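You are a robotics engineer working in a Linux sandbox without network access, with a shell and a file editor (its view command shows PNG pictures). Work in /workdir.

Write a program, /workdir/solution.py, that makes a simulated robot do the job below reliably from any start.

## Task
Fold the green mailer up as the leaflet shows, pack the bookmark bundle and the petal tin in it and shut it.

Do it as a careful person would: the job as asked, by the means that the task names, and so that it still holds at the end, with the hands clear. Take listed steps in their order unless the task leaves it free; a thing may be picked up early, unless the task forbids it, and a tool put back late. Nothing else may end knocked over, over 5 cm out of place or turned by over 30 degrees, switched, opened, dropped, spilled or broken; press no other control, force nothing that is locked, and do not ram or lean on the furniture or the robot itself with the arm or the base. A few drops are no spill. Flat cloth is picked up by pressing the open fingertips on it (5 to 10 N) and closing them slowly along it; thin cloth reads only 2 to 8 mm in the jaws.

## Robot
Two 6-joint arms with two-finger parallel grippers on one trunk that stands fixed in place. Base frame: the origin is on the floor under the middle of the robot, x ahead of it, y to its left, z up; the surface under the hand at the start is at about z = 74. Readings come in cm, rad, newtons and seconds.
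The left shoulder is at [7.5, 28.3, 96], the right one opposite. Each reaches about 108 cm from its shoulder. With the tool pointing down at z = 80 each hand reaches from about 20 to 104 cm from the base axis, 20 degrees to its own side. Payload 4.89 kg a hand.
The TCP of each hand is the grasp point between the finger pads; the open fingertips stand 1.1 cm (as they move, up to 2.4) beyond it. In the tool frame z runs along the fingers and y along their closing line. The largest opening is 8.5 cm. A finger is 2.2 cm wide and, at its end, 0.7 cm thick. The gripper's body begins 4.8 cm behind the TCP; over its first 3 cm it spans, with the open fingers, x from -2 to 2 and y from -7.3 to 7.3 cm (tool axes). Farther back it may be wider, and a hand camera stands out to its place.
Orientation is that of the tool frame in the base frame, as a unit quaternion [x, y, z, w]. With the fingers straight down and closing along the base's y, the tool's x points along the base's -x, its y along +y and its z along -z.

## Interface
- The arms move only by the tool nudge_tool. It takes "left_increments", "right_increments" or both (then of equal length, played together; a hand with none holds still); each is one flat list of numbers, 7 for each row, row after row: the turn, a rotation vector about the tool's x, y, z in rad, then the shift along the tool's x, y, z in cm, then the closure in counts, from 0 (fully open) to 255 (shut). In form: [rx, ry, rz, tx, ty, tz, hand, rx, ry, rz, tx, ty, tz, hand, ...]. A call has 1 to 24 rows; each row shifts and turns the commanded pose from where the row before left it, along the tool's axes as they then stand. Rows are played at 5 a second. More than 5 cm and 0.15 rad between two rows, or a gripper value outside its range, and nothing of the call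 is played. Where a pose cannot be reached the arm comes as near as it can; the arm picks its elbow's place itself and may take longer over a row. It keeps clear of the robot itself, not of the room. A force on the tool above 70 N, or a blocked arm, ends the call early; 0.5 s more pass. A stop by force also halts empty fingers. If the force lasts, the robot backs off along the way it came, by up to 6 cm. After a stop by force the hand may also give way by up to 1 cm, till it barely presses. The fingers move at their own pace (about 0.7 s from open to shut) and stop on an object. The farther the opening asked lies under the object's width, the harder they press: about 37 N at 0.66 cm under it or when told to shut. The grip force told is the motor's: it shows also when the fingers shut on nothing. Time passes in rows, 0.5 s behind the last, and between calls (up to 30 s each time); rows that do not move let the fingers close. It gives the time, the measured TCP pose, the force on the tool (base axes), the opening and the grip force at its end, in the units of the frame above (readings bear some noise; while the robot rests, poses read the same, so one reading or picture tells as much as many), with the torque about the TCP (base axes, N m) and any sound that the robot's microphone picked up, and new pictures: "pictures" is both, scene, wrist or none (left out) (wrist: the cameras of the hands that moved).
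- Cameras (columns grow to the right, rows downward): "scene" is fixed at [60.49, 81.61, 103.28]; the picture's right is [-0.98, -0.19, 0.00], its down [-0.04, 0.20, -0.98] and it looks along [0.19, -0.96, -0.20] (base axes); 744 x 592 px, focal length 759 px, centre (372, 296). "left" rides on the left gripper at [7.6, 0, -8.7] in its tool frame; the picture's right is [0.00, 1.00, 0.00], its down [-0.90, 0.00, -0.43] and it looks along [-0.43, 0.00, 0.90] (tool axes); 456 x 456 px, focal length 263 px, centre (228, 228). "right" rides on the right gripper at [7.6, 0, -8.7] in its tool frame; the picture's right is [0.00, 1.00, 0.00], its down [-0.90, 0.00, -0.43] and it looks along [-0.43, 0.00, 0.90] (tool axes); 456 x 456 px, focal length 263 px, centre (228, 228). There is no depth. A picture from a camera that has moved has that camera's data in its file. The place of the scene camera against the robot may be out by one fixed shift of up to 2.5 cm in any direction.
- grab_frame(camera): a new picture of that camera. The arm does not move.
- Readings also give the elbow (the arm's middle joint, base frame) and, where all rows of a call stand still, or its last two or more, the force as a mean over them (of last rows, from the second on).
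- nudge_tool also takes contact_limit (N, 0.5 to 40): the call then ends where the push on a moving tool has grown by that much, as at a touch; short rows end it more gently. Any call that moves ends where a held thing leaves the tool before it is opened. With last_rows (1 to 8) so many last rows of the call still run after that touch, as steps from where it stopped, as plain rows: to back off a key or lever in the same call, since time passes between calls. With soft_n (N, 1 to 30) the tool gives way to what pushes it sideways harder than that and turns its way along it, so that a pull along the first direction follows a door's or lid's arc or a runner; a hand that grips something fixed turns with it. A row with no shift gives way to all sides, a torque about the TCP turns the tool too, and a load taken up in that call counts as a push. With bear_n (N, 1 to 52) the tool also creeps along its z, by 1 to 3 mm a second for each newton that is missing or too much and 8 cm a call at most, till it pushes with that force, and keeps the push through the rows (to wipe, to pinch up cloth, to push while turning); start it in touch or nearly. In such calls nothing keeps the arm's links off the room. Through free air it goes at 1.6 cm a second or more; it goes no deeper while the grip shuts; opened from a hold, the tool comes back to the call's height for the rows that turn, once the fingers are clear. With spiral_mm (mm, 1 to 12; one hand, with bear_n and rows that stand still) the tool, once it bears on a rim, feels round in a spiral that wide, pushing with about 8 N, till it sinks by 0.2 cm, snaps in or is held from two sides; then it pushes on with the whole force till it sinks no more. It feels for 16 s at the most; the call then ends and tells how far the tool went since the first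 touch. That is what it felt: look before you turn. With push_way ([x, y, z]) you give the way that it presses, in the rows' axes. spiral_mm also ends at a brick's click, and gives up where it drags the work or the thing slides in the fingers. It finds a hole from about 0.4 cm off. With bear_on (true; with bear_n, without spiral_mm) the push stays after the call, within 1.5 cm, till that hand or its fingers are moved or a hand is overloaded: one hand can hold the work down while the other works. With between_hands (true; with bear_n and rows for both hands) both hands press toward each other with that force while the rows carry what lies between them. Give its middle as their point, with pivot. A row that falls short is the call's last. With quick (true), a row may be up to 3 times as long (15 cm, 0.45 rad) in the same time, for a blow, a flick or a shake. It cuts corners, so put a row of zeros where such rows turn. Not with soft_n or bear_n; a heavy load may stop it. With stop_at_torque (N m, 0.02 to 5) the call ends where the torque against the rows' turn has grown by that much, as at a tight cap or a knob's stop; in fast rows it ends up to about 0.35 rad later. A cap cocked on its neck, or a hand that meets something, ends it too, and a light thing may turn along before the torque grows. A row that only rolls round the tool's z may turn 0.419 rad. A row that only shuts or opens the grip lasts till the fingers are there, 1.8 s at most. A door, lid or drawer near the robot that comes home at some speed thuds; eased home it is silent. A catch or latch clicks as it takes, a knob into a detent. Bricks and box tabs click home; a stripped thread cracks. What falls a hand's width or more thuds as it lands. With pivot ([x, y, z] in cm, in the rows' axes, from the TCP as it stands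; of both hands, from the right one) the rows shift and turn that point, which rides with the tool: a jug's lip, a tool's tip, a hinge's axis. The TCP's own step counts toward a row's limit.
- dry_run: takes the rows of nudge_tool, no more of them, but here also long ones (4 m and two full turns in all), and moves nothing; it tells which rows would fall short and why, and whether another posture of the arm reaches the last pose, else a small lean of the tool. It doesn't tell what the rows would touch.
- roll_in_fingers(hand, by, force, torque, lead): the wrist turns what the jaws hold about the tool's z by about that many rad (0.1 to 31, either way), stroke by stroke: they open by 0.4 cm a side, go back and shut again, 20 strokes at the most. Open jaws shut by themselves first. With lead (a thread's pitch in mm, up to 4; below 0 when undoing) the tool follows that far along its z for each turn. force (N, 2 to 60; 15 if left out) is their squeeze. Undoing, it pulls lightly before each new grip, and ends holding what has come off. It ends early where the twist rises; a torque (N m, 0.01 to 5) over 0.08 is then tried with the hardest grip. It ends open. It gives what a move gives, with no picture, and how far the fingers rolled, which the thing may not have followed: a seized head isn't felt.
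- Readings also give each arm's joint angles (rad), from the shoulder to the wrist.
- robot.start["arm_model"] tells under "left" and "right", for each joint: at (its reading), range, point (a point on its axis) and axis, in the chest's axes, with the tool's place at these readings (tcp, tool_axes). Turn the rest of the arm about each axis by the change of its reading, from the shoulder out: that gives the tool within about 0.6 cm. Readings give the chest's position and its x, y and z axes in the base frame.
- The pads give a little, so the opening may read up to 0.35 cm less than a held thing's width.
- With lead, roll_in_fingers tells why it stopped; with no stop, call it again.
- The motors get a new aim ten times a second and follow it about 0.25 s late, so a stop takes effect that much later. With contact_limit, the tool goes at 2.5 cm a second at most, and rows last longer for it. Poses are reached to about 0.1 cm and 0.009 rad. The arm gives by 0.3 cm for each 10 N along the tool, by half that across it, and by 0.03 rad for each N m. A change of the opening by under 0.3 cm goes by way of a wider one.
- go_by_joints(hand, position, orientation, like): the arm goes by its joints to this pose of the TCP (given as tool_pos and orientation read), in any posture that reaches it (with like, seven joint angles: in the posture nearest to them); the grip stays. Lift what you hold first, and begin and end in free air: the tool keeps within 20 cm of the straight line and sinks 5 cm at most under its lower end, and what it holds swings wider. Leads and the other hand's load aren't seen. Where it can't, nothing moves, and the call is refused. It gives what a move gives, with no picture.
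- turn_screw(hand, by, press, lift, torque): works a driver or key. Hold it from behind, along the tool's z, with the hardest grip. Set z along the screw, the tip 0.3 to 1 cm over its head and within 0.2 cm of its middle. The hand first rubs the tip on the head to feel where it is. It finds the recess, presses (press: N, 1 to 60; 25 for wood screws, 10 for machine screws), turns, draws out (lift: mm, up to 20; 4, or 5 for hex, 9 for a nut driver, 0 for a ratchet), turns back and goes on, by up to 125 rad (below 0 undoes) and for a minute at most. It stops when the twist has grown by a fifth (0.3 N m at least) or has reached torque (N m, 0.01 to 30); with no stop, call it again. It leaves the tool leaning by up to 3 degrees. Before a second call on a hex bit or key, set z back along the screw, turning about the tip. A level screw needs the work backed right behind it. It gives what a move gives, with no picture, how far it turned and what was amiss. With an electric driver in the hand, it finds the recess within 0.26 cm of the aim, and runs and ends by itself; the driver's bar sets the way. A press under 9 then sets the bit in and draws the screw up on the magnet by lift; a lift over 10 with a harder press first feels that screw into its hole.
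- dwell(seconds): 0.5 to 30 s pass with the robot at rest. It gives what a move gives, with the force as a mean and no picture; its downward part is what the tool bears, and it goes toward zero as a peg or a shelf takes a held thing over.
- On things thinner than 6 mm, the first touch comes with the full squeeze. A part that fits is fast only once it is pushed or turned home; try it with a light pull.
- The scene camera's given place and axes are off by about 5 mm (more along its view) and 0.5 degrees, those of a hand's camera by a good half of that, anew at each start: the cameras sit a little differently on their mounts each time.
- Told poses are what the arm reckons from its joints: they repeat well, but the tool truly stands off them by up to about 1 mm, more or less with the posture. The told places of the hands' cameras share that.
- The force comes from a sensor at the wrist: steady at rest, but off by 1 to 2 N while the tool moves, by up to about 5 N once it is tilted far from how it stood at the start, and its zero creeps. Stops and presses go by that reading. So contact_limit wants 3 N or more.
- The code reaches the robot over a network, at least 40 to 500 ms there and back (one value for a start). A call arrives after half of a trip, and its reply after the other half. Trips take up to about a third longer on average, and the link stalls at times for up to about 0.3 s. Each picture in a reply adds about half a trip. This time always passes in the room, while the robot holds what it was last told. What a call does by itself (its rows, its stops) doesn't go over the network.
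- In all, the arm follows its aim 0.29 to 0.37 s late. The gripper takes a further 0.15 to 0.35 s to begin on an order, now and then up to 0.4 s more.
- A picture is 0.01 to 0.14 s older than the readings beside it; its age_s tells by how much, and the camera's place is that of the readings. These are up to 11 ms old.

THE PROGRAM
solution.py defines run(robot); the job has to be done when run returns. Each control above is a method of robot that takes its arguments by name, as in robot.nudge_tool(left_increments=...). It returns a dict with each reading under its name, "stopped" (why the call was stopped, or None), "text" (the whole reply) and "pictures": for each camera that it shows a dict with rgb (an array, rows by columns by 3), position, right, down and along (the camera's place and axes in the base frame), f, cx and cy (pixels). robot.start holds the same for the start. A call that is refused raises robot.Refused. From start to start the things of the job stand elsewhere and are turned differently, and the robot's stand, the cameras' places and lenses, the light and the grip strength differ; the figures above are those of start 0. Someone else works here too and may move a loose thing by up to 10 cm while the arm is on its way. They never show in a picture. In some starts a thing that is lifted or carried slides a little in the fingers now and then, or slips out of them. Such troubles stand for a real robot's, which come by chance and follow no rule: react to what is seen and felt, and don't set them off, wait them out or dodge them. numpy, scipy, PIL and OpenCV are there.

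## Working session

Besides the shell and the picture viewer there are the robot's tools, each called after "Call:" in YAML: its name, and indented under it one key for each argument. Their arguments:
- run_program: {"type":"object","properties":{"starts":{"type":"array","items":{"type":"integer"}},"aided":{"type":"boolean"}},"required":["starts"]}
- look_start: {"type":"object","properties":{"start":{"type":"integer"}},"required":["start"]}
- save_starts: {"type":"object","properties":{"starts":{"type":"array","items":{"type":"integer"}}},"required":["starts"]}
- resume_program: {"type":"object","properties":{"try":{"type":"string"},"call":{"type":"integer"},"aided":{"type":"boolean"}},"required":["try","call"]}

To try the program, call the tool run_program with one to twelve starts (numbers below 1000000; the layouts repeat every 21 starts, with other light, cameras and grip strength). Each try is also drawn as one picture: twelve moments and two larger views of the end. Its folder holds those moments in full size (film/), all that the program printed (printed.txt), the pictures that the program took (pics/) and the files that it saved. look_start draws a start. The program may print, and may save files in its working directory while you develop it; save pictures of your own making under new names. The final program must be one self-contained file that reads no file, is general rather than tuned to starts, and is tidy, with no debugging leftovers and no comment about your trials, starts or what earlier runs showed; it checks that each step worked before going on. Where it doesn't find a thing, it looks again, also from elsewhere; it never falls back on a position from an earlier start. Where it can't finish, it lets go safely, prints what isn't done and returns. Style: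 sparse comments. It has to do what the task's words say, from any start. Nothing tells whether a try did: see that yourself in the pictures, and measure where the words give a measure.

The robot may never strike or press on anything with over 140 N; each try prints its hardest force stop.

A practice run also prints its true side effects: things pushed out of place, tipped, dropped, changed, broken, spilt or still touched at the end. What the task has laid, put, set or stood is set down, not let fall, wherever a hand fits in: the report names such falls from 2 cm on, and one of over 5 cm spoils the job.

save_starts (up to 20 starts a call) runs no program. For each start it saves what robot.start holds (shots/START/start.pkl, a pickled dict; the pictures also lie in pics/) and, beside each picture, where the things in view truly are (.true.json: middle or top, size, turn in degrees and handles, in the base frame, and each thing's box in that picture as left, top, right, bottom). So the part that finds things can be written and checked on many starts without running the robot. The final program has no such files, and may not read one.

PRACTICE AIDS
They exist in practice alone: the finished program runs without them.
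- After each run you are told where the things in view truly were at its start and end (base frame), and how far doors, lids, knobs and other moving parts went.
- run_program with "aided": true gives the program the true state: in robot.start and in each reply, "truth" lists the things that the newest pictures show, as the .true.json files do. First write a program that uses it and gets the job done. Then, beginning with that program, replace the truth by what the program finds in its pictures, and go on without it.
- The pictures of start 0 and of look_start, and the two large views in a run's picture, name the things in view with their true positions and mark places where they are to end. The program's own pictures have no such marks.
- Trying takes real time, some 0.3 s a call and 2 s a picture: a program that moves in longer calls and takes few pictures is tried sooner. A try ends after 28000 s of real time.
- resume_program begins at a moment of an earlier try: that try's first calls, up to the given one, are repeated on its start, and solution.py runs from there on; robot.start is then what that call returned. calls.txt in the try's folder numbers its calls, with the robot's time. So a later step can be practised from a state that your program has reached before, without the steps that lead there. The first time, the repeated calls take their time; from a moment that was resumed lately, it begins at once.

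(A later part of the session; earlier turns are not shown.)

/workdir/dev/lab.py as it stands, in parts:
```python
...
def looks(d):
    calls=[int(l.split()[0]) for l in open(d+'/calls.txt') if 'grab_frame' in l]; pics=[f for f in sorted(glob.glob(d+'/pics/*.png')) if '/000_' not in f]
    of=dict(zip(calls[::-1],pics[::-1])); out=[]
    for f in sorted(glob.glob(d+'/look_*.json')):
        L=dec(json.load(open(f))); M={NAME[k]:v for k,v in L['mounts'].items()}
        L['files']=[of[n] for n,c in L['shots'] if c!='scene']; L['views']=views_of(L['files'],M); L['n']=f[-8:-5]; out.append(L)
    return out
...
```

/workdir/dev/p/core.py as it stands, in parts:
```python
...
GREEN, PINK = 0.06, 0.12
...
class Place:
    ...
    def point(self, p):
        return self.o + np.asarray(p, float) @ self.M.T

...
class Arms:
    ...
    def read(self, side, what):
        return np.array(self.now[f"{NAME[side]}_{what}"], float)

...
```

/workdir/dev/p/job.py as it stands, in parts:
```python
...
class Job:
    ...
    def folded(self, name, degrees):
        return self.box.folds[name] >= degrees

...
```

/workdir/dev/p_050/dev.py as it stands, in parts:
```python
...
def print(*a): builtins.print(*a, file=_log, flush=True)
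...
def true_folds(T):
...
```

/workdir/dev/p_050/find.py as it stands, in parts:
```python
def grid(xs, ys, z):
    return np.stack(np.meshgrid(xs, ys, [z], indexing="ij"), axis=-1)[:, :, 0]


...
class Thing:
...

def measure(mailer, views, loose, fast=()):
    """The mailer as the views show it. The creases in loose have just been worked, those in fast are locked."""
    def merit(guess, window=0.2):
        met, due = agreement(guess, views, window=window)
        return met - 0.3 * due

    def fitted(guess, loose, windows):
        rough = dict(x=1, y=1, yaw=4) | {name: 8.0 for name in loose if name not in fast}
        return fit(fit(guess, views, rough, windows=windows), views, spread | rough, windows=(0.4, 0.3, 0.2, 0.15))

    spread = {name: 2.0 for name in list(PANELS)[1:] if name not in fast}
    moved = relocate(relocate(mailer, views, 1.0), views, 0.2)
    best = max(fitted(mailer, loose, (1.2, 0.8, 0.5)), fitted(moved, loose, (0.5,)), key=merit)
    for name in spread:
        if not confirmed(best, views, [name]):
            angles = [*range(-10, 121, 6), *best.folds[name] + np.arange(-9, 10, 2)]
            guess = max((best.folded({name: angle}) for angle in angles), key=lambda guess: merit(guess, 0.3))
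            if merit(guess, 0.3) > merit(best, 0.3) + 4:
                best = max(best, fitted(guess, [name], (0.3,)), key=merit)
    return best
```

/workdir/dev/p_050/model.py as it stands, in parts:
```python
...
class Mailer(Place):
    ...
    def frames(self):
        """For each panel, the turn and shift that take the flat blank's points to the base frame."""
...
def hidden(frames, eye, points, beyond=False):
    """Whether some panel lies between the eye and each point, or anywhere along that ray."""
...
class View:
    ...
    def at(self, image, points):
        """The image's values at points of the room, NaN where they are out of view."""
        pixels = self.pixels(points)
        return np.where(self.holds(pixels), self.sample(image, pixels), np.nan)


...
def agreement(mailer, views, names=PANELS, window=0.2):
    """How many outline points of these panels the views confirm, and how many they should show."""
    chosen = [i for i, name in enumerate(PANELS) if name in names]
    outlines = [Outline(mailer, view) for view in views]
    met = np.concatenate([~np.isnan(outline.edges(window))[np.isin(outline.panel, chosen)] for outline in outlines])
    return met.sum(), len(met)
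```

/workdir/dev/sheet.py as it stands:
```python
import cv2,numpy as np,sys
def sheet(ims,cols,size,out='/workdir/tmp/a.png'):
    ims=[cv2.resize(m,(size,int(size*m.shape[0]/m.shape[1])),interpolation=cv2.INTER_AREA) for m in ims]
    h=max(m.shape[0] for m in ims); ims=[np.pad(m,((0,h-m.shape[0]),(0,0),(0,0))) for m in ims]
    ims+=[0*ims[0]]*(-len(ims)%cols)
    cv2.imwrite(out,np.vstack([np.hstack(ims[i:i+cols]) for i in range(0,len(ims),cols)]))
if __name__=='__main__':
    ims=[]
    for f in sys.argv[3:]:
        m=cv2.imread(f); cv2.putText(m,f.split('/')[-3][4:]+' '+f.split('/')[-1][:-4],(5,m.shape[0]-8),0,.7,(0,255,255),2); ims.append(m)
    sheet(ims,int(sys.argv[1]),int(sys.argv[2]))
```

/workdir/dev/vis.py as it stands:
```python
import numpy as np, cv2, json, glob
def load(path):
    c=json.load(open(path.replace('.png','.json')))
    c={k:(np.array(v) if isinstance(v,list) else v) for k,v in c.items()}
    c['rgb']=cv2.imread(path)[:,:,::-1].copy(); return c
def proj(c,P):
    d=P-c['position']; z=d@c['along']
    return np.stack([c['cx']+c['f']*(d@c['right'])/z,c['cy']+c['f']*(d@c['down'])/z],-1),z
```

Call:
run_program:
  starts: [70,91,63,46,76]
  aided: true

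```text
start 70: the program ran to its end; ended at 716 s after 266 calls; force stops 0; side effects: none; picture: runs/051_start70/film.png
truly, at the start (base frame, cm): green mailer middle [68.3, -41.4, 74.1], turned -98.0 degrees; bookmark bundle middle [95.6, -26.6, 74.8], turned 56.0 degrees; green mailer inside top [68.7, -41.4, 74.3], turned -98.0 degrees; petal tin middle [41.5, -60.0, 74.9], turned -129.0 degrees; green mailer right front ear middle [58.4, -51.6, 74.1], turned to -0.0 degrees (shut 90.0, open 0.0); green mailer front wall middle [59.8, -40.2, 74.1], turned to 0.0 degrees (shut 90.0, open 0.0); green mailer right outer wall middle [66.6, -53.5, 74.1], turned to -0.0 degrees (shut 90.0, open 0.0); green mailer right wall top middle [66.1, -56.7, 74.1], turned to 0.0 degrees (shut 90.0, open 0.0); green mailer right inner wall middle [65.7, -59.9, 74.1], turned to 0.0 degrees (shut 90.0, open 0.0); green mailer left front ear middle [61.5, -28.9, 74.1], turned to -0.0 degrees (shut 90.0, open 0.0); green mailer left inner wall middle [70.8, -22.9, 74.1], turned to 0.0 degrees (shut 90.0, open 0.0); green mailer right back ear middle [75.0, -53.9, 74.1], turned to 0.0 degrees (shut 90.0, open 0.0); green mailer left wall top middle [70.4, -26.0, 74.1], turned to 0.0 degrees (shut 90.0, open 0.0); green mailer left outer wall middle [69.9, -29.3, 74.1], turned to -0.0 degrees (shut 90.0, open 0.0); green mailer back wall middle [76.8, -42.6, 74.1], turned to -0.0 degrees (shut 90.0, open 0.0)
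truly, at the end (base frame, cm): green mailer middle [68.9, -30.9, 74.1], turned -80.0 degrees; green mailer left wall top middle [67.4, -22.0, 79.9], turned to 91.2 degrees (shut 90.0, open 0.0); green mailer right wall top middle [70.5, -39.8, 80.0], turned to 90.5 degrees (shut 90.0, open 0.0); green mailer left lid wing middle [68.0, -22.7, 77.9], turned to 88.8 degrees (shut 90.0, open 0.0); green mailer left front ear middle [64.0, -22.6, 77.1], turned to 89.4 degrees (shut 90.0, open 0.0); green mailer lid middle [69.6, -30.8, 80.0], turned to 94.0 degrees (shut 90.0, open 0.0); green mailer right front ear middle [67.1, -40.3, 77.1], turned to 89.4 degrees (shut 90.0, open 0.0); green mailer left outer wall middle [67.3, -21.6, 77.1], turned to 89.5 degrees (shut 90.0, open 0.0); green mailer left inner wall middle [67.5, -22.4, 77.1], turned to 88.1 degrees (shut 90.0, open 0.0); green mailer right lid wing middle [70.9, -38.9, 77.9], turned to 88.8 degrees (shut 90.0, open 0.0); green mailer tuck flap middle [63.9, -31.7, 77.5], turned to 84.1 degrees (shut 90.0, open 0.0); green mailer right inner wall middle [70.4, -39.4, 77.1], turned to 88.8 degrees (shut 90.0, open 0.0); green mailer right outer wall middle [70.5, -40.1, 77.1], turned to 89.5 degrees (shut 90.0, open 0.0); green mailer left back ear middle [70.8, -21.4, 77.1], turned to 89.4 degrees (shut 90.0, open 0.0); green mailer front wall middle [63.1, -31.9, 77.0], turned to 84.6 degrees (shut 90.0, open 0.0); green mailer back wall middle [74.8, -29.9, 77.1], turned to 85.2 degrees (shut 90.0, open 0.0)
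truly, parts that move: green mailer right front ear turns from 90 (shut) to 0 (open) degrees: -0 at the start, -3.2 to 162.8 on the way, 89.4 at the end; green mailer front wall turns from 90 (shut) to 0 (open) degrees: 0 at the start, 0 to 136.2 on the way, 84.6 at the end; green mailer right outer wall turns from 90 (shut) to 0 (open) degrees: -0 at the start, -0 to 90.3 on the way, 89.5 at the end; green mailer right wall top turns from 90 (shut) to 0 (open) degrees: 0 at the start, 0 to 97.2 on the way, 90.5 at the end; green mailer right inner wall turns from 90 (shut) to 0 (open) degrees: 0 at the start, 0 to 107.7 on the way, 88.8 at the end; green mailer left front ear turns from 90 (shut) to 0 (open) degrees: -0 at the start, -3.2 to 166.4 on the way, 89.4 at the end; green mailer left inner wall turns from 90 (shut) to 0 (open) degrees: 0 at the start, 0 to 105.1 on the way, 88.1 at the end; green mailer right back ear turns from 90 (shut) to 0 (open) degrees: 0 at the start, -3.5 to 162.9 on the way, 89.5 at the end

start 91: the program ran to its end; ended at 784 s after 290 calls; force stops 0; side effects: none; picture: runs/051_start91/film.png
truly, at the start (base frame, cm): green mailer middle [68.3, -41.4, 74.1], turned -98.0 degrees; bookmark bundle middle [95.6, -26.6, 74.8], turned 56.0 degrees; green mailer inside top [68.7, -41.4, 74.3], turned -98.0 degrees; petal tin middle [41.5, -60.0, 74.9], turned -129.0 degrees; green mailer left inner wall middle [70.8, -22.9, 74.1], turned to 0.0 degrees (shut 90.0, open 0.0); green mailer left front ear middle [61.5, -28.9, 74.1], turned to -0.0 degrees (shut 90.0, open 0.0); green mailer left wall top middle [70.4, -26.0, 74.1], turned to 0.0 degrees (shut 90.0, open 0.0); green mailer right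 front ear middle [58.4, -51.6, 74.1], turned to -0.0 degrees (shut 90.0, open 0.0); green mailer left outer wall middle [69.9, -29.3, 74.1], turned to -0.0 degrees (shut 90.0, open 0.0); green mailer front wall middle [59.8, -40.2, 74.1], turned to 0.0 degrees (shut 90.0, open 0.0); green mailer left back ear middle [78.2, -31.2, 74.1], turned to 0.0 degrees (shut 90.0, open 0.0); green mailer right outer wall middle [66.6, -53.5, 74.1], turned to -0.0 degrees (shut 90.0, open 0.0); green mailer right wall top middle [66.1, -56.7, 74.1], turned to 0.0 degrees (shut 90.0, open 0.0); green mailer right inner wall middle [65.7, -59.9, 74.1], turned to 0.0 degrees (shut 90.0, open 0.0)
truly, at the end (base frame, cm): green mailer middle [68.9, -30.7, 74.1], turned -80.0 degrees; green mailer left wall top middle [67.3, -21.8, 80.0], turned to 89.5 degrees (shut 90.0, open 0.0); green mailer right wall top middle [70.5, -39.6, 79.9], turned to 91.1 degrees (shut 90.0, open 0.0); green mailer left lid wing middle [67.7, -22.5, 77.8], turned to 88.8 degrees (shut 90.0, open 0.0); green mailer left front ear middle [64.0, -22.4, 77.1], turned to 89.4 degrees (shut 90.0, open 0.0); green mailer lid middle [69.3, -30.6, 80.0], turned to 91.6 degrees (shut 90.0, open 0.0); green mailer right front ear middle [67.1, -40.2, 77.1], turned to 89.4 degrees (shut 90.0, open 0.0); green mailer left outer wall middle [67.3, -21.5, 77.1], turned to 89.5 degrees (shut 90.0, open 0.0); green mailer left inner wall middle [67.4, -22.2, 77.1], turned to 89.8 degrees (shut 90.0, open 0.0); green mailer right lid wing middle [70.6, -38.7, 77.8], turned to 89.5 degrees (shut 90.0, open 0.0); green mailer tuck flap middle [63.7, -31.6, 77.4], turned to 87.0 degrees (shut 90.0, open 0.0); green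 mailer right inner wall middle [70.4, -39.2, 77.1], turned to 88.2 degrees (shut 90.0, open 0.0); green mailer right outer wall middle [70.5, -39.9, 77.1], turned to 89.5 degrees (shut 90.0, open 0.0); green mailer front wall middle [63.1, -31.7, 77.0], turned to 84.7 degrees (shut 90.0, open 0.0); green mailer left back ear middle [70.5, -21.2, 77.0], turned to 89.5 degrees (shut 90.0, open 0.0); green mailer back wall middle [74.6, -29.7, 77.1], turned to 88.1 degrees (shut 90.0, open 0.0)
truly, parts that move: green mailer left inner wall turns from 90 (shut) to 0 (open) degrees: 0 at the start, 0 to 109.1 on the way, 89.8 at the end; green mailer left front ear turns from 90 (shut) to 0 (open) degrees: -0 at the start, -3.2 to 163.5 on the way, 89.4 at the end; green mailer left wall top turns from 90 (shut) to 0 (open) degrees: 0 at the start, 0 to 97.1 on the way, 89.5 at the end; green mailer right front ear turns from 90 (shut) to 0 (open) degrees: -0 at the start, -3.2 to 168.8 on the way, 89.4 at the end; green mailer left outer wall turns from 90 (shut) to 0 (open) degrees: -0 at the start, -0 to 90.4 on the way, 89.5 at the end; green mailer front wall turns from 90 (shut) to 0 (open) degrees: 0 at the start, 0 to 136.2 on the way, 84.7 at the end; green mailer left back ear turns from 90 (shut) to 0 (open) degrees: 0 at the start, -3 to 165.2 on the way, 89.5 at the end; green mailer right outer wall turns from 90 (shut) to 0 (open) degrees: -0 at the start, -0 to 90.3 on the way, 89.5 at the end

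start 63: the program ran to its end; ended at 705 s after 256 calls; force stops 0; side effects: none; picture: runs/051_start63/film.png
truly, at the start (base frame, cm): green mailer middle [78.6, 5.4, 74.1], turned -137.0 degrees; bookmark bundle middle [74.5, 26.1, 74.8], turned -166.0 degrees; green mailer inside top [78.8, 5.1, 74.3], turned -137.0 degrees; petal tin middle [86.8, -25.2, 74.9], turned -115.0 degrees; green mailer left front ear middle [81.3, 19.4, 74.1], turned to -0.0 degrees (shut 90.0, open 0.0); green mailer right inner wall middle [64.8, -7.2, 74.1], turned to 0.0 degrees (shut 90.0, open 0.0); green mailer right wall top middle [67.2, -5.0, 74.1], turned to 0.0 degrees (shut 90.0, open 0.0); green mailer front wall middle [72.8, 11.7, 74.1], turned to 0.0 degrees (shut 90.0, open 0.0); green mailer right outer wall middle [69.5, -2.9, 74.1], turned to -0.0 degrees (shut 90.0, open 0.0); green mailer right back ear middle [75.8, -8.5, 74.1], turned to 0.0 degrees (shut 90.0, open 0.0); green mailer left wall top middle [90.0, 15.9, 74.1], turned to 0.0 degrees (shut 90.0, open 0.0); green mailer left inner wall middle [92.3, 18.0, 74.1], turned to 0.0 degrees (shut 90.0, open 0.0); green mailer left outer wall middle [87.6, 13.7, 74.1], turned to -0.0 degrees (shut 90.0, open 0.0); green mailer right lid wing middle [82.5, -14.1, 74.1], turned to 0.0 degrees (shut 90.0, open 0.0); green mailer right front ear middle [64.4, 3.9, 74.1], turned to -0.0 degrees (shut 90.0, open 0.0); green mailer left back ear middle [92.7, 7.0, 74.1], turned to 0.0 degrees (shut 90.0, open 0.0)
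truly, at the end (base frame, cm): green mailer middle [70.6, 6.3, 74.1], turned -89.0 degrees; bookmark bundle middle [70.7, 6.5, 75.1], turned 90.0 degrees; green mailer inside top [71.0, 6.3, 74.3], turned -89.0 degrees; petal tin middle [70.6, 6.2, 76.9], turned -108.0 degrees; green mailer tuck flap middle [67.1, 6.3, 88.4], turned to 60.8 degrees (shut 90.0, open 0.0); green mailer left lid wing middle [70.9, 14.6, 83.2], turned to 88.7 degrees (shut 90.0, open 0.0); green mailer right lid wing middle [71.2, -1.9, 83.2], turned to 88.2 degrees (shut 90.0, open 0.0); green mailer lid middle [72.9, 6.4, 84.4], turned to 35.2 degrees (shut 90.0, open 0.0); green mailer left wall top middle [70.4, 15.3, 79.9], turned to 91.7 degrees (shut 90.0, open 0.0); green mailer right wall top middle [70.8, -2.7, 80.0], turned to 90.4 degrees (shut 90.0, open 0.0); green mailer left front ear middle [67.0, 15.3, 77.1], turned to 89.4 degrees (shut 90.0, open 0.0); green mailer right front ear middle [67.3, -2.8, 77.1], turned to 89.4 degrees (shut 90.0, open 0.0); green mailer left outer wall middle [70.4, 15.7, 77.1], turned to 89.5 degrees (shut 90.0, open 0.0); green mailer left inner wall middle [70.4, 15.0, 77.1], turned to 87.6 degrees (shut 90.0, open 0.0); green mailer right outer wall middle [70.8, -3.0, 77.1], turned to 89.5 degrees (shut 90.0, open 0.0); green mailer right inner wall middle [70.8, -2.3, 77.1], turned to 88.9 degrees (shut 90.0, open 0.0)
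truly, parts that move: green mailer left front ear turns from 90 (shut) to 0 (open) degrees: -0 at the start, -3.4 to 167.3 on the way, 89.4 at the end; green mailer right inner wall turns from 90 (shut) to 0 (open) degrees: 0 at the start, 0 to 109.2 on the way, 88.9 at the end; green mailer right wall top turns from 90 (shut) to 0 (open) degrees: 0 at the start, 0 to 98 on the way, 90.4 at the end; green mailer front wall turns from 90 (shut) to 0 (open) degrees: 0 at the start, -0.2 to 136.3 on the way, 84.3 at the end; green mailer right outer wall turns from 90 (shut) to 0 (open) degrees: -0 at the start, -0 to 90.4 on the way, 89.5 at the end; green mailer right back ear turns from 90 (shut) to 0 (open) degrees: 0 at the start, -3.1 to 161.9 on the way, 89.5 at the end; green mailer left wall top turns from 90 (shut) to 0 (open) degrees: 0 at the start, 0 to 97.8 on the way, 91.7 at the end; green mailer left inner wall turns from 90 (shut) to 0 (open) degrees: 0 at the start, 0 to 109.8 on the way, 87.6 at the end

start 46: the program ran to its end; ended at 647 s after 249 calls; force stops 0; side effects: none; picture: runs/051_start46/film.png
truly, at the start (base frame, cm): green mailer middle [71.0, -3.9, 74.1], turned -75.0 degrees; bookmark bundle middle [91.1, 27.3, 74.8], turned -129.0 degrees; green mailer inside top [71.4, -3.8, 74.3], turned -75.0 degrees; petal tin middle [95.1, -18.8, 74.9], turned -4.0 degrees; green mailer right front ear middle [65.9, -17.2, 74.1], turned to -0.0 degrees (shut 90.0, open 0.0); green mailer right wall top middle [75.0, -18.9, 74.1], turned to 0.0 degrees (shut 90.0, open 0.0); green mailer right outer wall middle [74.2, -15.8, 74.1], turned to -0.0 degrees (shut 90.0, open 0.0); green mailer right inner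 wall middle [75.9, -21.9, 74.1], turned to 0.0 degrees (shut 90.0, open 0.0); green mailer front wall middle [62.7, -6.2, 74.1], turned to 0.0 degrees (shut 90.0, open 0.0); green mailer left inner wall middle [66.1, 14.1, 74.1], turned to 0.0 degrees (shut 90.0, open 0.0); green mailer left wall top middle [66.9, 11.0, 74.1], turned to 0.0 degrees (shut 90.0, open 0.0); green mailer left front ear middle [59.8, 4.9, 74.1], turned to -0.0 degrees (shut 90.0, open 0.0); green mailer left outer wall middle [67.7, 7.9, 74.1], turned to -0.0 degrees (shut 90.0, open 0.0); green mailer right back ear middle [82.1, -12.8, 74.1], turned to 0.0 degrees (shut 90.0, open 0.0); green mailer left back ear middle [76.1, 9.3, 74.1], turned to 0.0 degrees (shut 90.0, open 0.0); green mailer back wall middle [79.2, -1.7, 74.1], turned to -0.0 degrees (shut 90.0, open 0.0)
truly, at the end (base frame, cm): green mailer middle [69.9, 6.7, 74.1], turned -92.0 degrees; bookmark bundle middle [70.2, 6.7, 75.1], turned 88.0 degrees; petal tin middle [70.0, 6.6, 76.9], turned -9.0 degrees; green mailer tuck flap middle [65.4, 6.8, 87.7], turned to 42.7 degrees (shut 90.0, open 0.0); green mailer right lid wing middle [70.1, -1.6, 82.3], turned to 88.6 degrees (shut 90.0, open 0.0); green mailer left lid wing middle [70.6, 14.9, 82.3], turned to 88.8 degrees (shut 90.0, open 0.0); green mailer lid middle [71.9, 6.6, 83.8], turned to 48.4 degrees (shut 90.0, open 0.0); green mailer right wall top middle [69.6, -2.4, 80.0], turned to 90.3 degrees (shut 90.0, open 0.0); green mailer left wall top middle [70.2, 15.7, 79.9], turned to 91.7 degrees (shut 90.0, open 0.0); green mailer right front ear middle [66.2, -2.2, 77.1], turned to 89.4 degrees (shut 90.0, open 0.0); green mailer left front ear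 middle [66.7, 15.8, 77.1], turned to 89.4 degrees (shut 90.0, open 0.0); green mailer right outer wall middle [69.6, -2.7, 77.1], turned to 89.5 degrees (shut 90.0, open 0.0); green mailer right inner wall middle [69.6, -2.0, 77.1], turned to 89.0 degrees (shut 90.0, open 0.0); green mailer left outer wall middle [70.2, 16.0, 77.1], turned to 89.5 degrees (shut 90.0, open 0.0); green mailer left inner wall middle [70.1, 15.3, 77.1], turned to 87.6 degrees (shut 90.0, open 0.0); green mailer front wall middle [64.0, 6.9, 77.0], turned to 85.0 degrees (shut 90.0, open 0.0)
truly, parts that move: green mailer right front ear turns from 90 (shut) to 0 (open) degrees: -0 at the start, -1 to 163.8 on the way, 89.4 at the end; green mailer right wall top turns from 90 (shut) to 0 (open) degrees: 0 at the start, 0 to 98 on the way, 90.3 at the end; green mailer right outer wall turns from 90 (shut) to 0 (open) degrees: -0 at the start, -0 to 90.4 on the way, 89.5 at the end; green mailer right inner wall turns from 90 (shut) to 0 (open) degrees: 0 at the start, 0 to 108.3 on the way, 89 at the end; green mailer front wall turns from 90 (shut) to 0 (open) degrees: 0 at the start, 0 to 134.8 on the way, 85 at the end; green mailer left inner wall turns from 90 (shut) to 0 (open) degrees: 0 at the start, 0 to 110.6 on the way, 87.6 at the end; green mailer left wall top turns from 90 (shut) to 0 (open) degrees: 0 at the start, 0 to 98.1 on the way, 91.7 at the end; green mailer left front ear turns from 90 (shut) to 0 (open) degrees: -0 at the start, -1 to 163.6 on the way, 89.4 at the end

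start 76: the program ran to its end; ended at 747 s after 280 calls; force stops 0; side effects: none; picture: runs/051_start76/film.png
truly, at the start (base frame, cm): green mailer middle [76.0, -11.6, 74.1], turned -50.0 degrees; bookmark bundle middle [73.3, 18.9, 74.8], turned 1.0 degrees; green mailer inside top [76.3, -11.3, 74.3], turned -50.0 degrees; petal tin middle [72.4, -46.0, 74.9], turned -90.0 degrees; green mailer left inner wall middle [64.1, 2.7, 74.1], turned to 0.0 degrees (shut 90.0, open 0.0); green mailer left wall top middle [66.1, 0.3, 74.1], turned to 0.0 degrees (shut 90.0, open 0.0); green mailer left outer wall middle [68.2, -2.2, 74.1], turned to -0.0 degrees (shut 90.0, open 0.0); green mailer left front ear middle [62.2, -8.2, 74.1], turned to -0.0 degrees (shut 90.0, open 0.0); green mailer left back ear middle [75.1, 2.6, 74.1], turned to 0.0 degrees (shut 90.0, open 0.0); green mailer left lid wing middle [82.5, 7.2, 74.1], turned to 0.0 degrees (shut 90.0, open 0.0); green mailer right front ear middle [76.9, -25.8, 74.1], turned to -0.0 degrees (shut 90.0, open 0.0); green mailer front wall middle [69.5, -17.0, 74.1], turned to 0.0 degrees (shut 90.0, open 0.0); green mailer back wall middle [82.6, -6.1, 74.1], turned to -0.0 degrees (shut 90.0, open 0.0); green mailer right outer wall middle [83.9, -21.0, 74.1], turned to -0.0 degrees (shut 90.0, open 0.0); green mailer lid middle [89.0, -0.7, 74.1], turned to -0.0 degrees (shut 90.0, open 0.0); green mailer right wall top middle [85.9, -23.5, 74.1], turned to 0.0 degrees (shut 90.0, open 0.0)
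truly, at the end (base frame, cm): green mailer middle [71.8, 6.6, 74.1], turned -90.0 degrees; bookmark bundle middle [72.1, 6.7, 75.1], turned -90.0 degrees; green mailer inside top [72.2, 6.6, 74.3], turned -90.0 degrees; petal tin middle [72.0, 6.5, 76.9], turned -51.0 degrees; green mailer tuck flap middle [68.7, 6.7, 88.6], turned to 60.4 degrees (shut 90.0, open 0.0); green mailer left lid wing middle [72.7, 14.9, 83.3], turned to 88.7 degrees (shut 90.0, open 0.0); green mailer right lid wing middle [72.6, -1.6, 83.3], turned to 88.4 degrees (shut 90.0, open 0.0); green mailer lid middle [74.4, 6.6, 84.4], turned to 36.9 degrees (shut 90.0, open 0.0); green mailer left wall top middle [71.9, 15.7, 79.9], turned to 92.6 degrees (shut 90.0, open 0.0); green mailer right wall top middle [71.8, -2.4, 79.9], turned to 90.9 degrees (shut 90.0, open 0.0); green mailer left front ear middle [68.5, 15.7, 77.1], turned to 89.5 degrees (shut 90.0, open 0.0); green mailer right front ear middle [68.4, -2.4, 77.1], turned to 89.4 degrees (shut 90.0, open 0.0); green mailer left outer wall middle [71.9, 16.0, 77.1], turned to 89.5 degrees (shut 90.0, open 0.0); green mailer right outer wall middle [71.8, -2.7, 77.1], turned to 89.5 degrees (shut 90.0, open 0.0); green mailer left inner wall middle [71.9, 15.3, 77.1], turned to 86.7 degrees (shut 90.0, open 0.0); green mailer right inner wall middle [71.8, -2.0, 77.1], turned to 88.4 degrees (shut 90.0, open 0.0)
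truly, parts that move: green mailer left inner wall turns from 90 (shut) to 0 (open) degrees: 0 at the start, 0 to 108.3 on the way, 86.7 at the end; green mailer left wall top turns from 90 (shut) to 0 (open) degrees: 0 at the start, 0 to 97.6 on the way, 92.6 at the end; green mailer left outer wall turns from 90 (shut) to 0 (open) degrees: -0 at the start, -0.1 to 90.4 on the way, 89.5 at the end; green mailer left front ear turns from 90 (shut) to 0 (open) degrees: -0 at the start, -2.8 to 163.9 on the way, 89.5 at the end; green mailer left back ear turns from 90 (shut) to 0 (open) degrees: 0 at the start, -2.2 to 165.3 on the way, 89.5 at the end; green mailer left lid wing turns from 90 (shut) to 0 (open) degrees: 0 at the start, 0 to 170 on the way, 88.7 at the end; green mailer right front ear turns from 90 (shut) to 0 (open) degrees: -0 at the start, -2.8 to 168.7 on the way, 89.4 at the end; green mailer front wall turns from 90 (shut) to 0 (open) degrees: 0 at the start, 0 to 136 on the way, 85.4 at the end
```

```bash
cd /workdir; dev/logs 051_start70 . 150; dev/logs '051_start[469]' 'SETBACK|TROUBLE|NOTE|draw_near|lid |square_walls|latch|roll' 170;  dev/logs '051_start76' 'SETBACK|TROUBLE|NOTE|draw_near|lid |square_walls|latch|roll' 170
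```

```text
== 051_start70
#12 19s NOTE faults {}
#15 30s spot bundle [95.53 -26.43] 56 err [-0.07 0.17] 0
#15 30s draw_near 1 173.3979207099815 [-4.16 -4.33 0]
#21 41s spot bundle [91.57 -30.36] 56 err [-0.13 0.24] 0
#30 64s spot bundle [57.03 -71.24] 57 err [0.03 0.16] 0
#33 68s blank M 65.2 -43.7 -104 | err -0.04 -0.26 -0.3 
#38 81s cage (([17., 8]), 0) (([-16., -7]), 1) to [65.03 -27.03] -135
#41 84s blank M 64.8 -27.3 -133 | err 0.13 -0.16 -0.4 
#56 115s calibrated M 64.8 -27.3 -133 | err -0.03 -0.07 -0.1 
#67 137s push_front M 64.9 -27.3 -134 F=73 | err -0.09 -0.06 0.4 
#77 169s pull M 67.5 -29.4 18 F=71 | err 0.03 0.08 -0.1 Lw-3
#90 204s push_back M 67.6 -29.4 18 F=57 B=66 | err -0.09 0.05 -0.2 Lw-3
#98 232s pull M 69.0 -31.1 -81 F=57 B=63 | err -0.09 0.12 -0.2 Lw-3
#112 278s push_ears M 69.0 -31.1 -81 F=73 Rfe=84 Rbe=84 B=58 | err -0.15 0.13 -0.2 Lfe+3
#126 329s push_ears M 69.3 -31.1 -81 F=73 Rfe=84 Rbe=84 Lfe=86 Lbe=84 B=59 | err -0.09 -0.03 -0.4 
#134 354s pull M 68.3 -30.3 -117 F=70 Rfe=84 Rbe=84 Lfe=86 Lbe=84 B=58 | err -0.14 -0.03 -0.1 
#155 417s square_walls M 68.3 -30.2 -117 F=87 B=88 Rfe=84 | err -0.08 0.06 0.1 
 #161 NOTE stopped in row 24 (right hand): the held thing left the tool
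 #165 NOTE heard: click, click
#174 460s roll_first M 68.4 -30.3 -116 F=86 Rt=93 Ri=86 Lfe=86 Lbe=84 B=88 | err -0.19 0.19 0.3 Rt-3 Ri+3
#182 489s pull M 69.0 -31.1 -81 F=85 Ri=86 Lfe=86 Lbe=84 B=88 | err -0.09 0.04 -0.1 Rt-3 Ri+3 Lfe+3
 #193 NOTE heard: click, click
#204 540s roll_second M 69.0 -31.0 -81 Li=87 B=87 | err -0.20 0.11 -0.3 Lt-3 Li+3
#207 550s spot bundle [56.96 -71.2] 57 err [-0.04 0.2] 0
#218 579s pack M 68.5 -31.0 -81 Li=87 B=85 | err 0.01 0.10 0.2 T-4 Rw-3 Lt-3 Li+3
#221 592s spot al tin [41.53 -59.82] 0 err [0.03 0.18] 0
#232 615s pack M 68.5 -31.0 -81 Li=87 B=85 | err 0.01 0.10 0.2 T-4 Lt-3 Li+3
#254 683s push_lid_flaps M 68.8 -30.9 -80 T=40 Rw=87 Lw=86 B=85 | err -0.03 0.09 -0.6 Rw+3
#266 715s push_lid M 68.9 -30.9 -80 L=94 T=84 B=85 | err -0.01 0.13 -0.2 L-8 T+3 Rw-14 Lw-22 B+3
== 051_start46
#3 2s NOTE faults {'side2': 1, 'tuck': 25}
#132 348s square_walls M 69.0 6.7 -90 F=87 B=88 Rfe=85 | err -0.06 0.03 -0.2 
 #138 NOTE stopped in row 24 (right hand): the held thing left the tool
 #142 NOTE heard: click, click
#151 389s roll_first M 69.3 6.7 -89 F=87 Ri=87 Lfe=84 Lbe=83 B=88 | err -0.01 0.03 -0.2 Rbe-23 Rt-3 Ri+3
#163 428s NOTE injected M 69.4 6.8 -89 F=87 B=88 Lfe=84 Lo=50 Lt=55 Li=30
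#165 431s latch_side M 69.4 6.7 -89 F=87 B=88 Lfe=84 Li=30 | err 0.01 0.02 -0.3 Rt-3 Lfe+7 Li-42
 #172 NOTE heard: click, click
#181 466s roll_second M 69.4 6.7 -89 Lt=93 Li=86 B=88 | err -0.04 0.03 -0.5 Lt-4 Li+4
#198 513s draw_near 1 -178.73632566343602 [-5.88 1.18 0]
 #244 NOTE stopped in row 3 (left hand): the held thing left the tool
#249 646s push_lid M 69.9 6.7 -92 F=85 L=48 T=43 B=87 | err -0.11 0.00 0.1 L+45 T+43 Rw+3 B+12
== 051_start63
#3 2s NOTE faults {'side1': 1, 'lid': 55}
#132 366s square_walls M 69.6 6.0 -90 F=86 B=91 Rfe=86 | err 0.01 -0.10 -0.3 
#141 392s NOTE injected M 69.8 6.0 -90 F=86 B=90 Rfe=86 Rt=55 Ri=30
#143 395s latch_side M 69.8 6.0 -90 F=86 B=90 Rfe=86 | err 0.00 -0.14 0.3 Rfe+3
 #150 NOTE heard: click, click
#159 434s roll_first M 70.0 5.8 -89 F=86 Ri=86 Lfe=87 Lbe=85 B=90 | err -0.02 0.06 0.6 Rbe-24 Rt-3 Ri+3
 #168 NOTE stopped in row 24 (left hand): the held thing left the tool
 #173 NOTE heard: click, click
#182 491s roll_second M 70.0 5.9 -89 Lt=93 Li=86 B=90 | err -0.12 0.05 0.3 Lo+3 Lt-3 Li+3
 #239 NOTE stopped in row 3 (left hand): the held thing left the tool
#244 671s push_lid M 70.9 6.0 -92 L=29 T=61 B=89 | err -0.07 0.04 0.1 L-4 B+4
 #251 NOTE stopped in row 4 (left hand): the held thing left the tool
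#256 704s push_lid M 70.6 6.3 -89 L=35 T=61 B=90 | err 0.08 0.06 0.0 L+56 T+24 B+4
== 051_start91
#12 20s NOTE faults {}
#15 30s draw_near 1 173.4410119405234 [-4.16 -4.33 0]
#154 408s square_walls M 67.9 -30.2 -118 F=87 B=91 Rfe=87 | err -0.11 -0.00 0.6 Lfe-3 Lbe+3
#154 408s SETBACK the walls aren't upright square_walls:28<roll_first:2 g 0.00 0.33
#178 484s square_walls M 67.9 -30.2 -119 F=87 B=88 | err -0.04 -0.02 0.2 
 #184 NOTE stopped in row 24 (right hand): the held thing left the tool
 #188 NOTE heard: click, click
#198 526s roll_first M 68.0 -30.4 -118 F=87 Rt=93 Ri=86 Lfe=85 Lbe=85 B=88 | err -0.08 0.13 -0.1 Rt-4 Ri+4 Lfe+3
 #215 NOTE stopped in row 24 (left hand): the held thing left the tool
 #219 NOTE heard: click, click
#228 604s roll_second M 69.0 -30.7 -81 B=88 | err -0.14 0.07 -0.2 Lo+3
#290 784s push_lid M 68.9 -30.7 -80 L=92 T=87 B=88 | err 0.04 0.03 0.0 T-6 Rw+3
== 051_start76
#3 2s NOTE faults {'lid': 72, 'side2': 1}
#140 372s square_walls M 70.0 6.6 -90 F=86 B=92 | err -0.12 0.14 0.4 Lfe+5
#140 372s SETBACK the walls aren't upright square_walls:28<roll_first:2 g 0.00 0.32
#166 450s square_walls M 70.3 6.6 -90 F=86 B=88 | err -0.09 0.19 0.3 Lfe+5
 #178 NOTE heard: click, click
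#187 496s roll_first M 70.9 6.9 -89 F=86 Rt=93 Ri=86 Lfe=85 Lbe=86 B=88 | err 0.04 0.12 0.1 Rbe-25 Rt-3 Ri+3 Lfe+3 Lbe+3
#199 534s NOTE injected M 70.9 6.9 -89 F=86 B=88 Rt=93 Lfe=85 Lt=55 Li=30
#201 536s latch_side M 70.9 6.9 -89 F=86 B=88 Rt=93 Li=30 | err 0.09 0.06 0.2 Rt-4 Li-42
 #207 NOTE heard: click, click
#217 571s roll_second M 70.8 6.8 -89 Lt=94 Li=86 B=87 | err 0.05 0.19 0.2 Lt-4 Li+4
 #275 NOTE stopped in row 3 (left hand): the held thing left the tool
#280 746s push_lid M 71.8 6.6 -90 L=37 T=60 Li=87 B=88 | err 0.20 0.20 -0.1 L+55 T+25 Rw+6 Lt-3 Li+3
```

```bash
cd /workdir; cat dev/lab.py; python3 dev/sheet.py 4 330 $(ls runs/051_start63/pics/*.png | tail -4) $(ls runs/051_start46/pics/*.png | tail -2) $(ls runs/051_start76/pics/*.png | tail -2)
```

```text
import sys,glob,json,time,re; sys.path.insert(0,'/workdir/dev')
from vis import load
from sheet import sheet
import os
for part in ['core','model']+[p for p in ('find','push') if os.path.exists(f'/workdir/dev/p/{p}.py')]: exec(compile(open(f'/workdir/dev/p/{part}.py').read(),part,'exec'))
np.set_printoptions(precision=2,suppress=True,linewidth=200)
def true(start):
    t=json.load(open(f'/workdir/shots/{start%21}/pics/000_scene.true.json')); t=t if isinstance(t,list) else t.get('things',t)
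    return {x['name']:x for x in t}
def views_of(files,mounts):
    out=[]
    for f in files:
        v=View(load(f),mounts[f.split('_')[-1][:-4]]); v.file=f; out.append(v)
    return out
def newmounts(): return {k:np.zeros(6) for k in('left','right','scene')}
def draw(m,v,k=2,w=.2):
    im=cv2.resize(v.rgb.astype(np.uint8)[:,:,::-1],None,fx=k,fy=k,interpolation=cv2.INTER_CUBIC); o=Outline(m,v); e=o.edges(w)
    for p,d in zip(o.at,e): cv2.circle(im,tuple(((p+.5)*k*16-8).astype(int)),20,(0,0,255) if np.isnan(d) else (255,255,0),-1,cv2.LINE_AA,4)
    return im
_src=open('/workdir/dev/p/dev.py').read(); exec(_src[_src.index('def truth'):_src.index('class Spy')]); exec(_src[_src.index('def enc'):_src.index('OPT =')])
def looks(d):
    calls=[int(l.split()[0]) for l in open(d+'/calls.txt') if 'grab_frame' in l]; pics=[f for f in sorted(glob.glob(d+'/pics/*.png')) if '/000_' not in f]
    of=dict(zip(calls[::-1],pics[::-1])); out=[]
    for f in sorted(glob.glob(d+'/look_*.json')):
        L=dec(json.load(open(f))); M={NAME[k]:v for k,v in L['mounts'].items()}
        L['files']=[of[n] for n,c in L['shots'] if c!='scene']; L['views']=views_of(L['files'],M); L['n']=f[-8:-5]; out.append(L)
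    return out
def errs(b,T):
    m=T.get('mailer'); F=true_folds(T)
    s='no truth'
    if m: e=b.M.T@(b.o-m['centre']); s='%.2f %.2f %.1f'%(e[0],e[1],wrap(b.yaw-m['yaw']))
    return s+' '+' '.join('%s%+.0f'%(ab(k),b.folds[k]-a) for k,a in F.items() if abs(b.folds[k]-a)>2.5)
```

View /workdir/tmp/a.png

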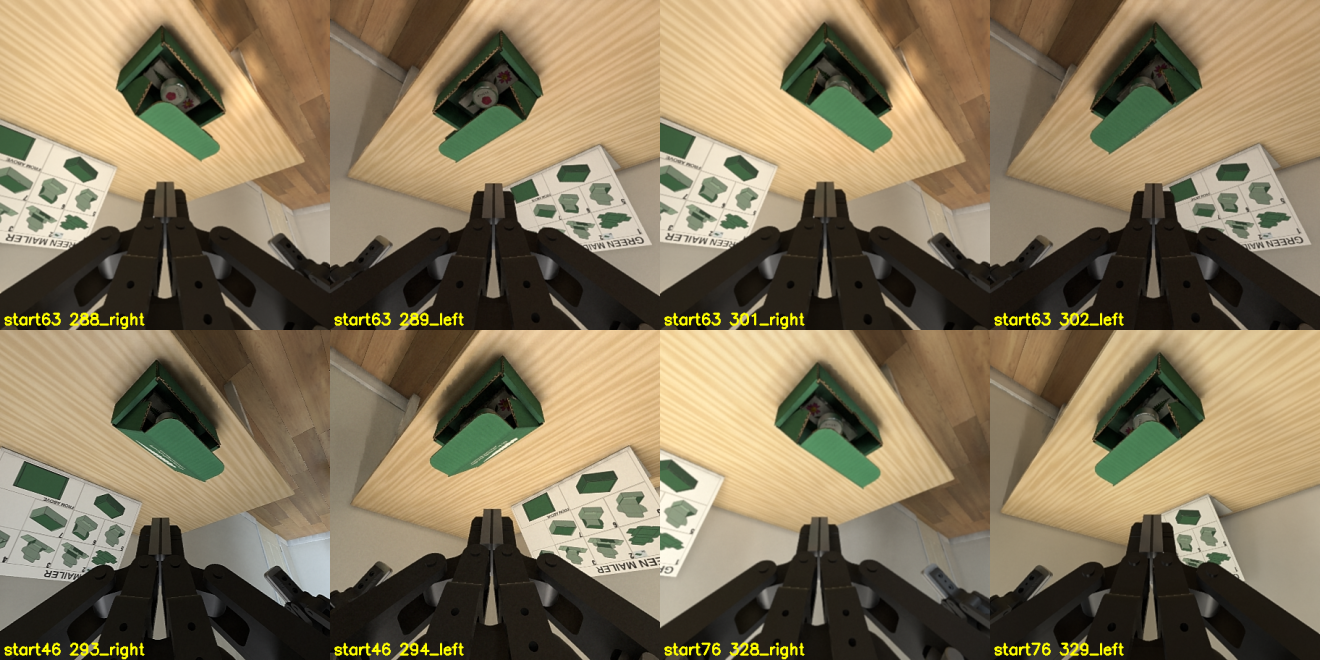

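```bash
cd /workdir; python3 - <<'E'
p='dev/p/find.py'; s=open(p).read()
def rep(a,b,n=1):
    global s
    assert s.count(a)==n,(a,s.count(a)); s=s.replace(a,b)
rep('''def measure(mailer, views, loose, fast=()):''','''def merit(mailer, views, window=0.2):
    met, due = agreement(mailer, views, window=window)
    return met - 0.3 * due


def likeliest(mailers, views, window=0.2):
    return max(mailers, key=lambda mailer: merit(mailer, views, window))


def measure(mailer, views, loose, fast=()):''')
rep('''    def merit(guess, window=0.2):
        met, due = agreement(guess, views, window=window)
        return met - 0.3 * due

''','')
rep("max(fitted(mailer, loose, (1.2, 0.8, 0.5)), fitted(moved, loose, (0.5,)), key=merit)","likeliest([fitted(mailer, loose, (1.2, 0.8, 0.5)), fitted(moved, loose, (0.5,))], views)")
rep("max((best.folded({name: angle}) for angle in angles), key=lambda guess: merit(guess, 0.3))","likeliest([best.folded({name: angle}) for angle in angles], views, 0.3)")
rep("merit(guess, 0.3) > merit(best, 0.3) + 4","merit(guess, views, 0.3) > merit(best, views, 0.3) + 4")
rep("max(best, fitted(guess, [name], (0.3,)), key=merit)","likeliest([best, fitted(guess, [name], (0.3,))], views)")
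open(p,'w').write(s)
E
cat > tmp/t.py <<'E'
exec(open('/workdir/dev/lab.py').read())
fast={(n,s):89.7 for n in("outer","top","inner","front ear","back ear") for s in (1,-1)}
for d in sys.argv[1:]:
    for L in looks(d):
        if L['name']!='push_lid': continue
        V=L['views']; b=L['before']; out=[]; t=time.time()
        for g in (L['args'][0],{'lid':33,'tuck':60},{'lid':48,'tuck':43}):
            m=measure(b.folded(g),V,g,fast); out.append((round(merit(m,V)),round(m.folds['lid']),round(m.folds['tuck']),round(m.folds['back'])))
        F=true_folds(L['truth']); print(d[-7:],[round(F.get(k,-1)) for k in('lid','tuck','back')],out,'%.0fs'%(time.time()-t))
E
(python3 tmp/t.py runs/051_* runs/048_start[456][3569] > tmp/m1.txt 2>&1 &); python3 tmp/t.py runs/050_*; sleep 20; cat tmp/m1.txt
```

```text
start25 [91, 88, 88] [(245, 91, 83, 91), (246, 115, 59, 91), (238, 119, 52, 91)] 20s
start30 [93, 86, 87] [(284, 94, 85, 89), (300, 117, 58, 89), (210, 51, 17, 89)] 17s
start32 [93, 86, 86] [(278, 94, 85, 89), (298, 117, 60, 89), (321, 117, 57, 88)] 19s
start33 [94, 84, 85] [(300, 94, 85, 87), (333, 117, 58, 87), (308, 115, 63, 87)] 19s
start39 [92, 86, 87] [(248, 91, 79, 89), (260, 109, 67, 89), (173, 47, 42, 88)] 19s
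start40 [97, 82, 85] [(338, 94, 85, 87), (365, 117, 58, 87), (206, 50, 42, 85)] 19s
start42 [91, 88, 88] [(272, 92, 85, 90), (270, 122, 62, 90), (241, 36, -2, 90)] 20s
start48 [94, 84, 85] [(315, 92, 85, 87), (301, 120, 63, 87), (339, 119, 57, 87)] 22s
start58 [92, 86, 87] [(190, 93, 85, 87), (209, 87, 81, 87), (189, 117, 59, 86)] 27s
start66 [93, 85, 86] [(307, 92, 85, 88), (289, 122, 62, 88), (327, 103, 75, 88)] 17s
start46 [48, 43, 87] [(228, 93, 85, 99), (229, 44, -4, 86), (258, 48, 42, 88)] 13s
start63 [29, 61, 89] [(386, 25, 63, 93), (350, 26, 63, 93), (243, 51, 107, 74)] 16s
start63 [35, 61, 90] [(250, 91, 85, 94), (286, 32, 66, 93), (189, 46, 43, 86)] 13s
start70 [94, 84, 85] [(245, 86, 87, 88), (216, 119, 59, 88), (120, 52, 42, 85)] 17s
start76 [37, 60, 88] [(229, 92, 85, 87), (322, 34, 62, 91), (250, 45, 62, 83)] 16s
start91 [92, 87, 88] [(301, 94, 81, 90), (278, 116, 64, 90), (168, 48, 43, 89)] 15s
start43 [92, 86, 87] [(330, 93, 85, 88), (293, 39, -2, 87), (272, 40, 108, 87)] 19s
start55 [92, 86, 88] [(334, 91, 83, 90), (270, 37, -1, 88), (329, 119, 56, 90)] 17s
start56 [93, 86, 86] [(328, 93, 85, 88), (360, 118, 57, 88), (227, 40, 50, 87)] 18s
start59 [92, 86, 86] [(273, 93, 85, 89), (264, 117, 64, 88), (296, 116, 58, 88)] 20s
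```

```bash
cd /workdir; cat >> dev/p/find.py <<'E'


def stands_out(mailer, views):
    """Whether green is seen above the mailer, where nothing of it should be."""
    above = mailer.point(grid(np.arange(-7, 8), np.arange(-6, 7), 13)).reshape(-1, 3)
    green = [view.at(view.green, above[~hidden(mailer.frames(), view.eye, above, True)]) > GREEN for view in views]
    return np.concatenate(green).sum() > 30
E
cat > tmp/t.py <<'E'
exec(open('/workdir/dev/lab.py').read())
for d in sys.argv[1:]:
    for L in looks(d):
        if L['name']!='push_lid': continue
        V=L['views']; m=L['after']; F=true_folds(L['truth']); out=[]
        m=m.folded({'lid':179-m.folds['back'],'tuck':85,('wing',1):89,('wing',-1):89})
        for z in (9,11,13):
            above = m.point(grid(np.arange(-7, 8), np.arange(-6, 7), z)).reshape(-1, 3)
            g=np.concatenate([v.at(v.green, above[~hidden(m.frames(), v.eye, above, True)]) > GREEN for v in V]); out.append('%d/%d'%(g.sum(),len(g)))
        print(d[-2:],[round(F.get(k,-1)) for k in('lid','tuck')],*out,end=' | ')
E
python3 tmp/t.py runs/051_* runs/048_start[456][3569] runs/050_*
```

```text
46 [48, 43] 30/136 52/198 62/262 | 63 [29, 61] 66/110 95/198 99/250 | 63 [35, 61] 15/110 36/198 60/250 | 70 [94, 84] 2/97 11/178 4/233 | 76 [37, 60] 13/110 40/174 57/250 | 91 [92, 87] 0/110 0/178 0/234 | 43 [92, 86] 0/110 0/174 0/250 | 55 [92, 86] 0/110 0/174 0/250 | 56 [93, 86] 0/110 0/174 0/250 | 59 [92, 86] 0/110 0/174 0/241 | 25 [91, 88] 0/110 0/186 0/250 | 30 [93, 86] 0/110 0/174 0/250 | 32 [93, 86] 0/110 0/174 0/250 | 33 [94, 84] 0/110 0/174 0/240 | 39 [92, 86] 0/110 1/175 9/243 | 40 [97, 82] 0/110 0/174 4/250 | 42 [91, 88] 0/110 0/174 0/250 | 48 [94, 84] 0/110 0/174 0/250 | 58 [92, 86] 13/110 0/174 0/240 | 66 [93, 85] 0/110 0/174 0/250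 | 
```

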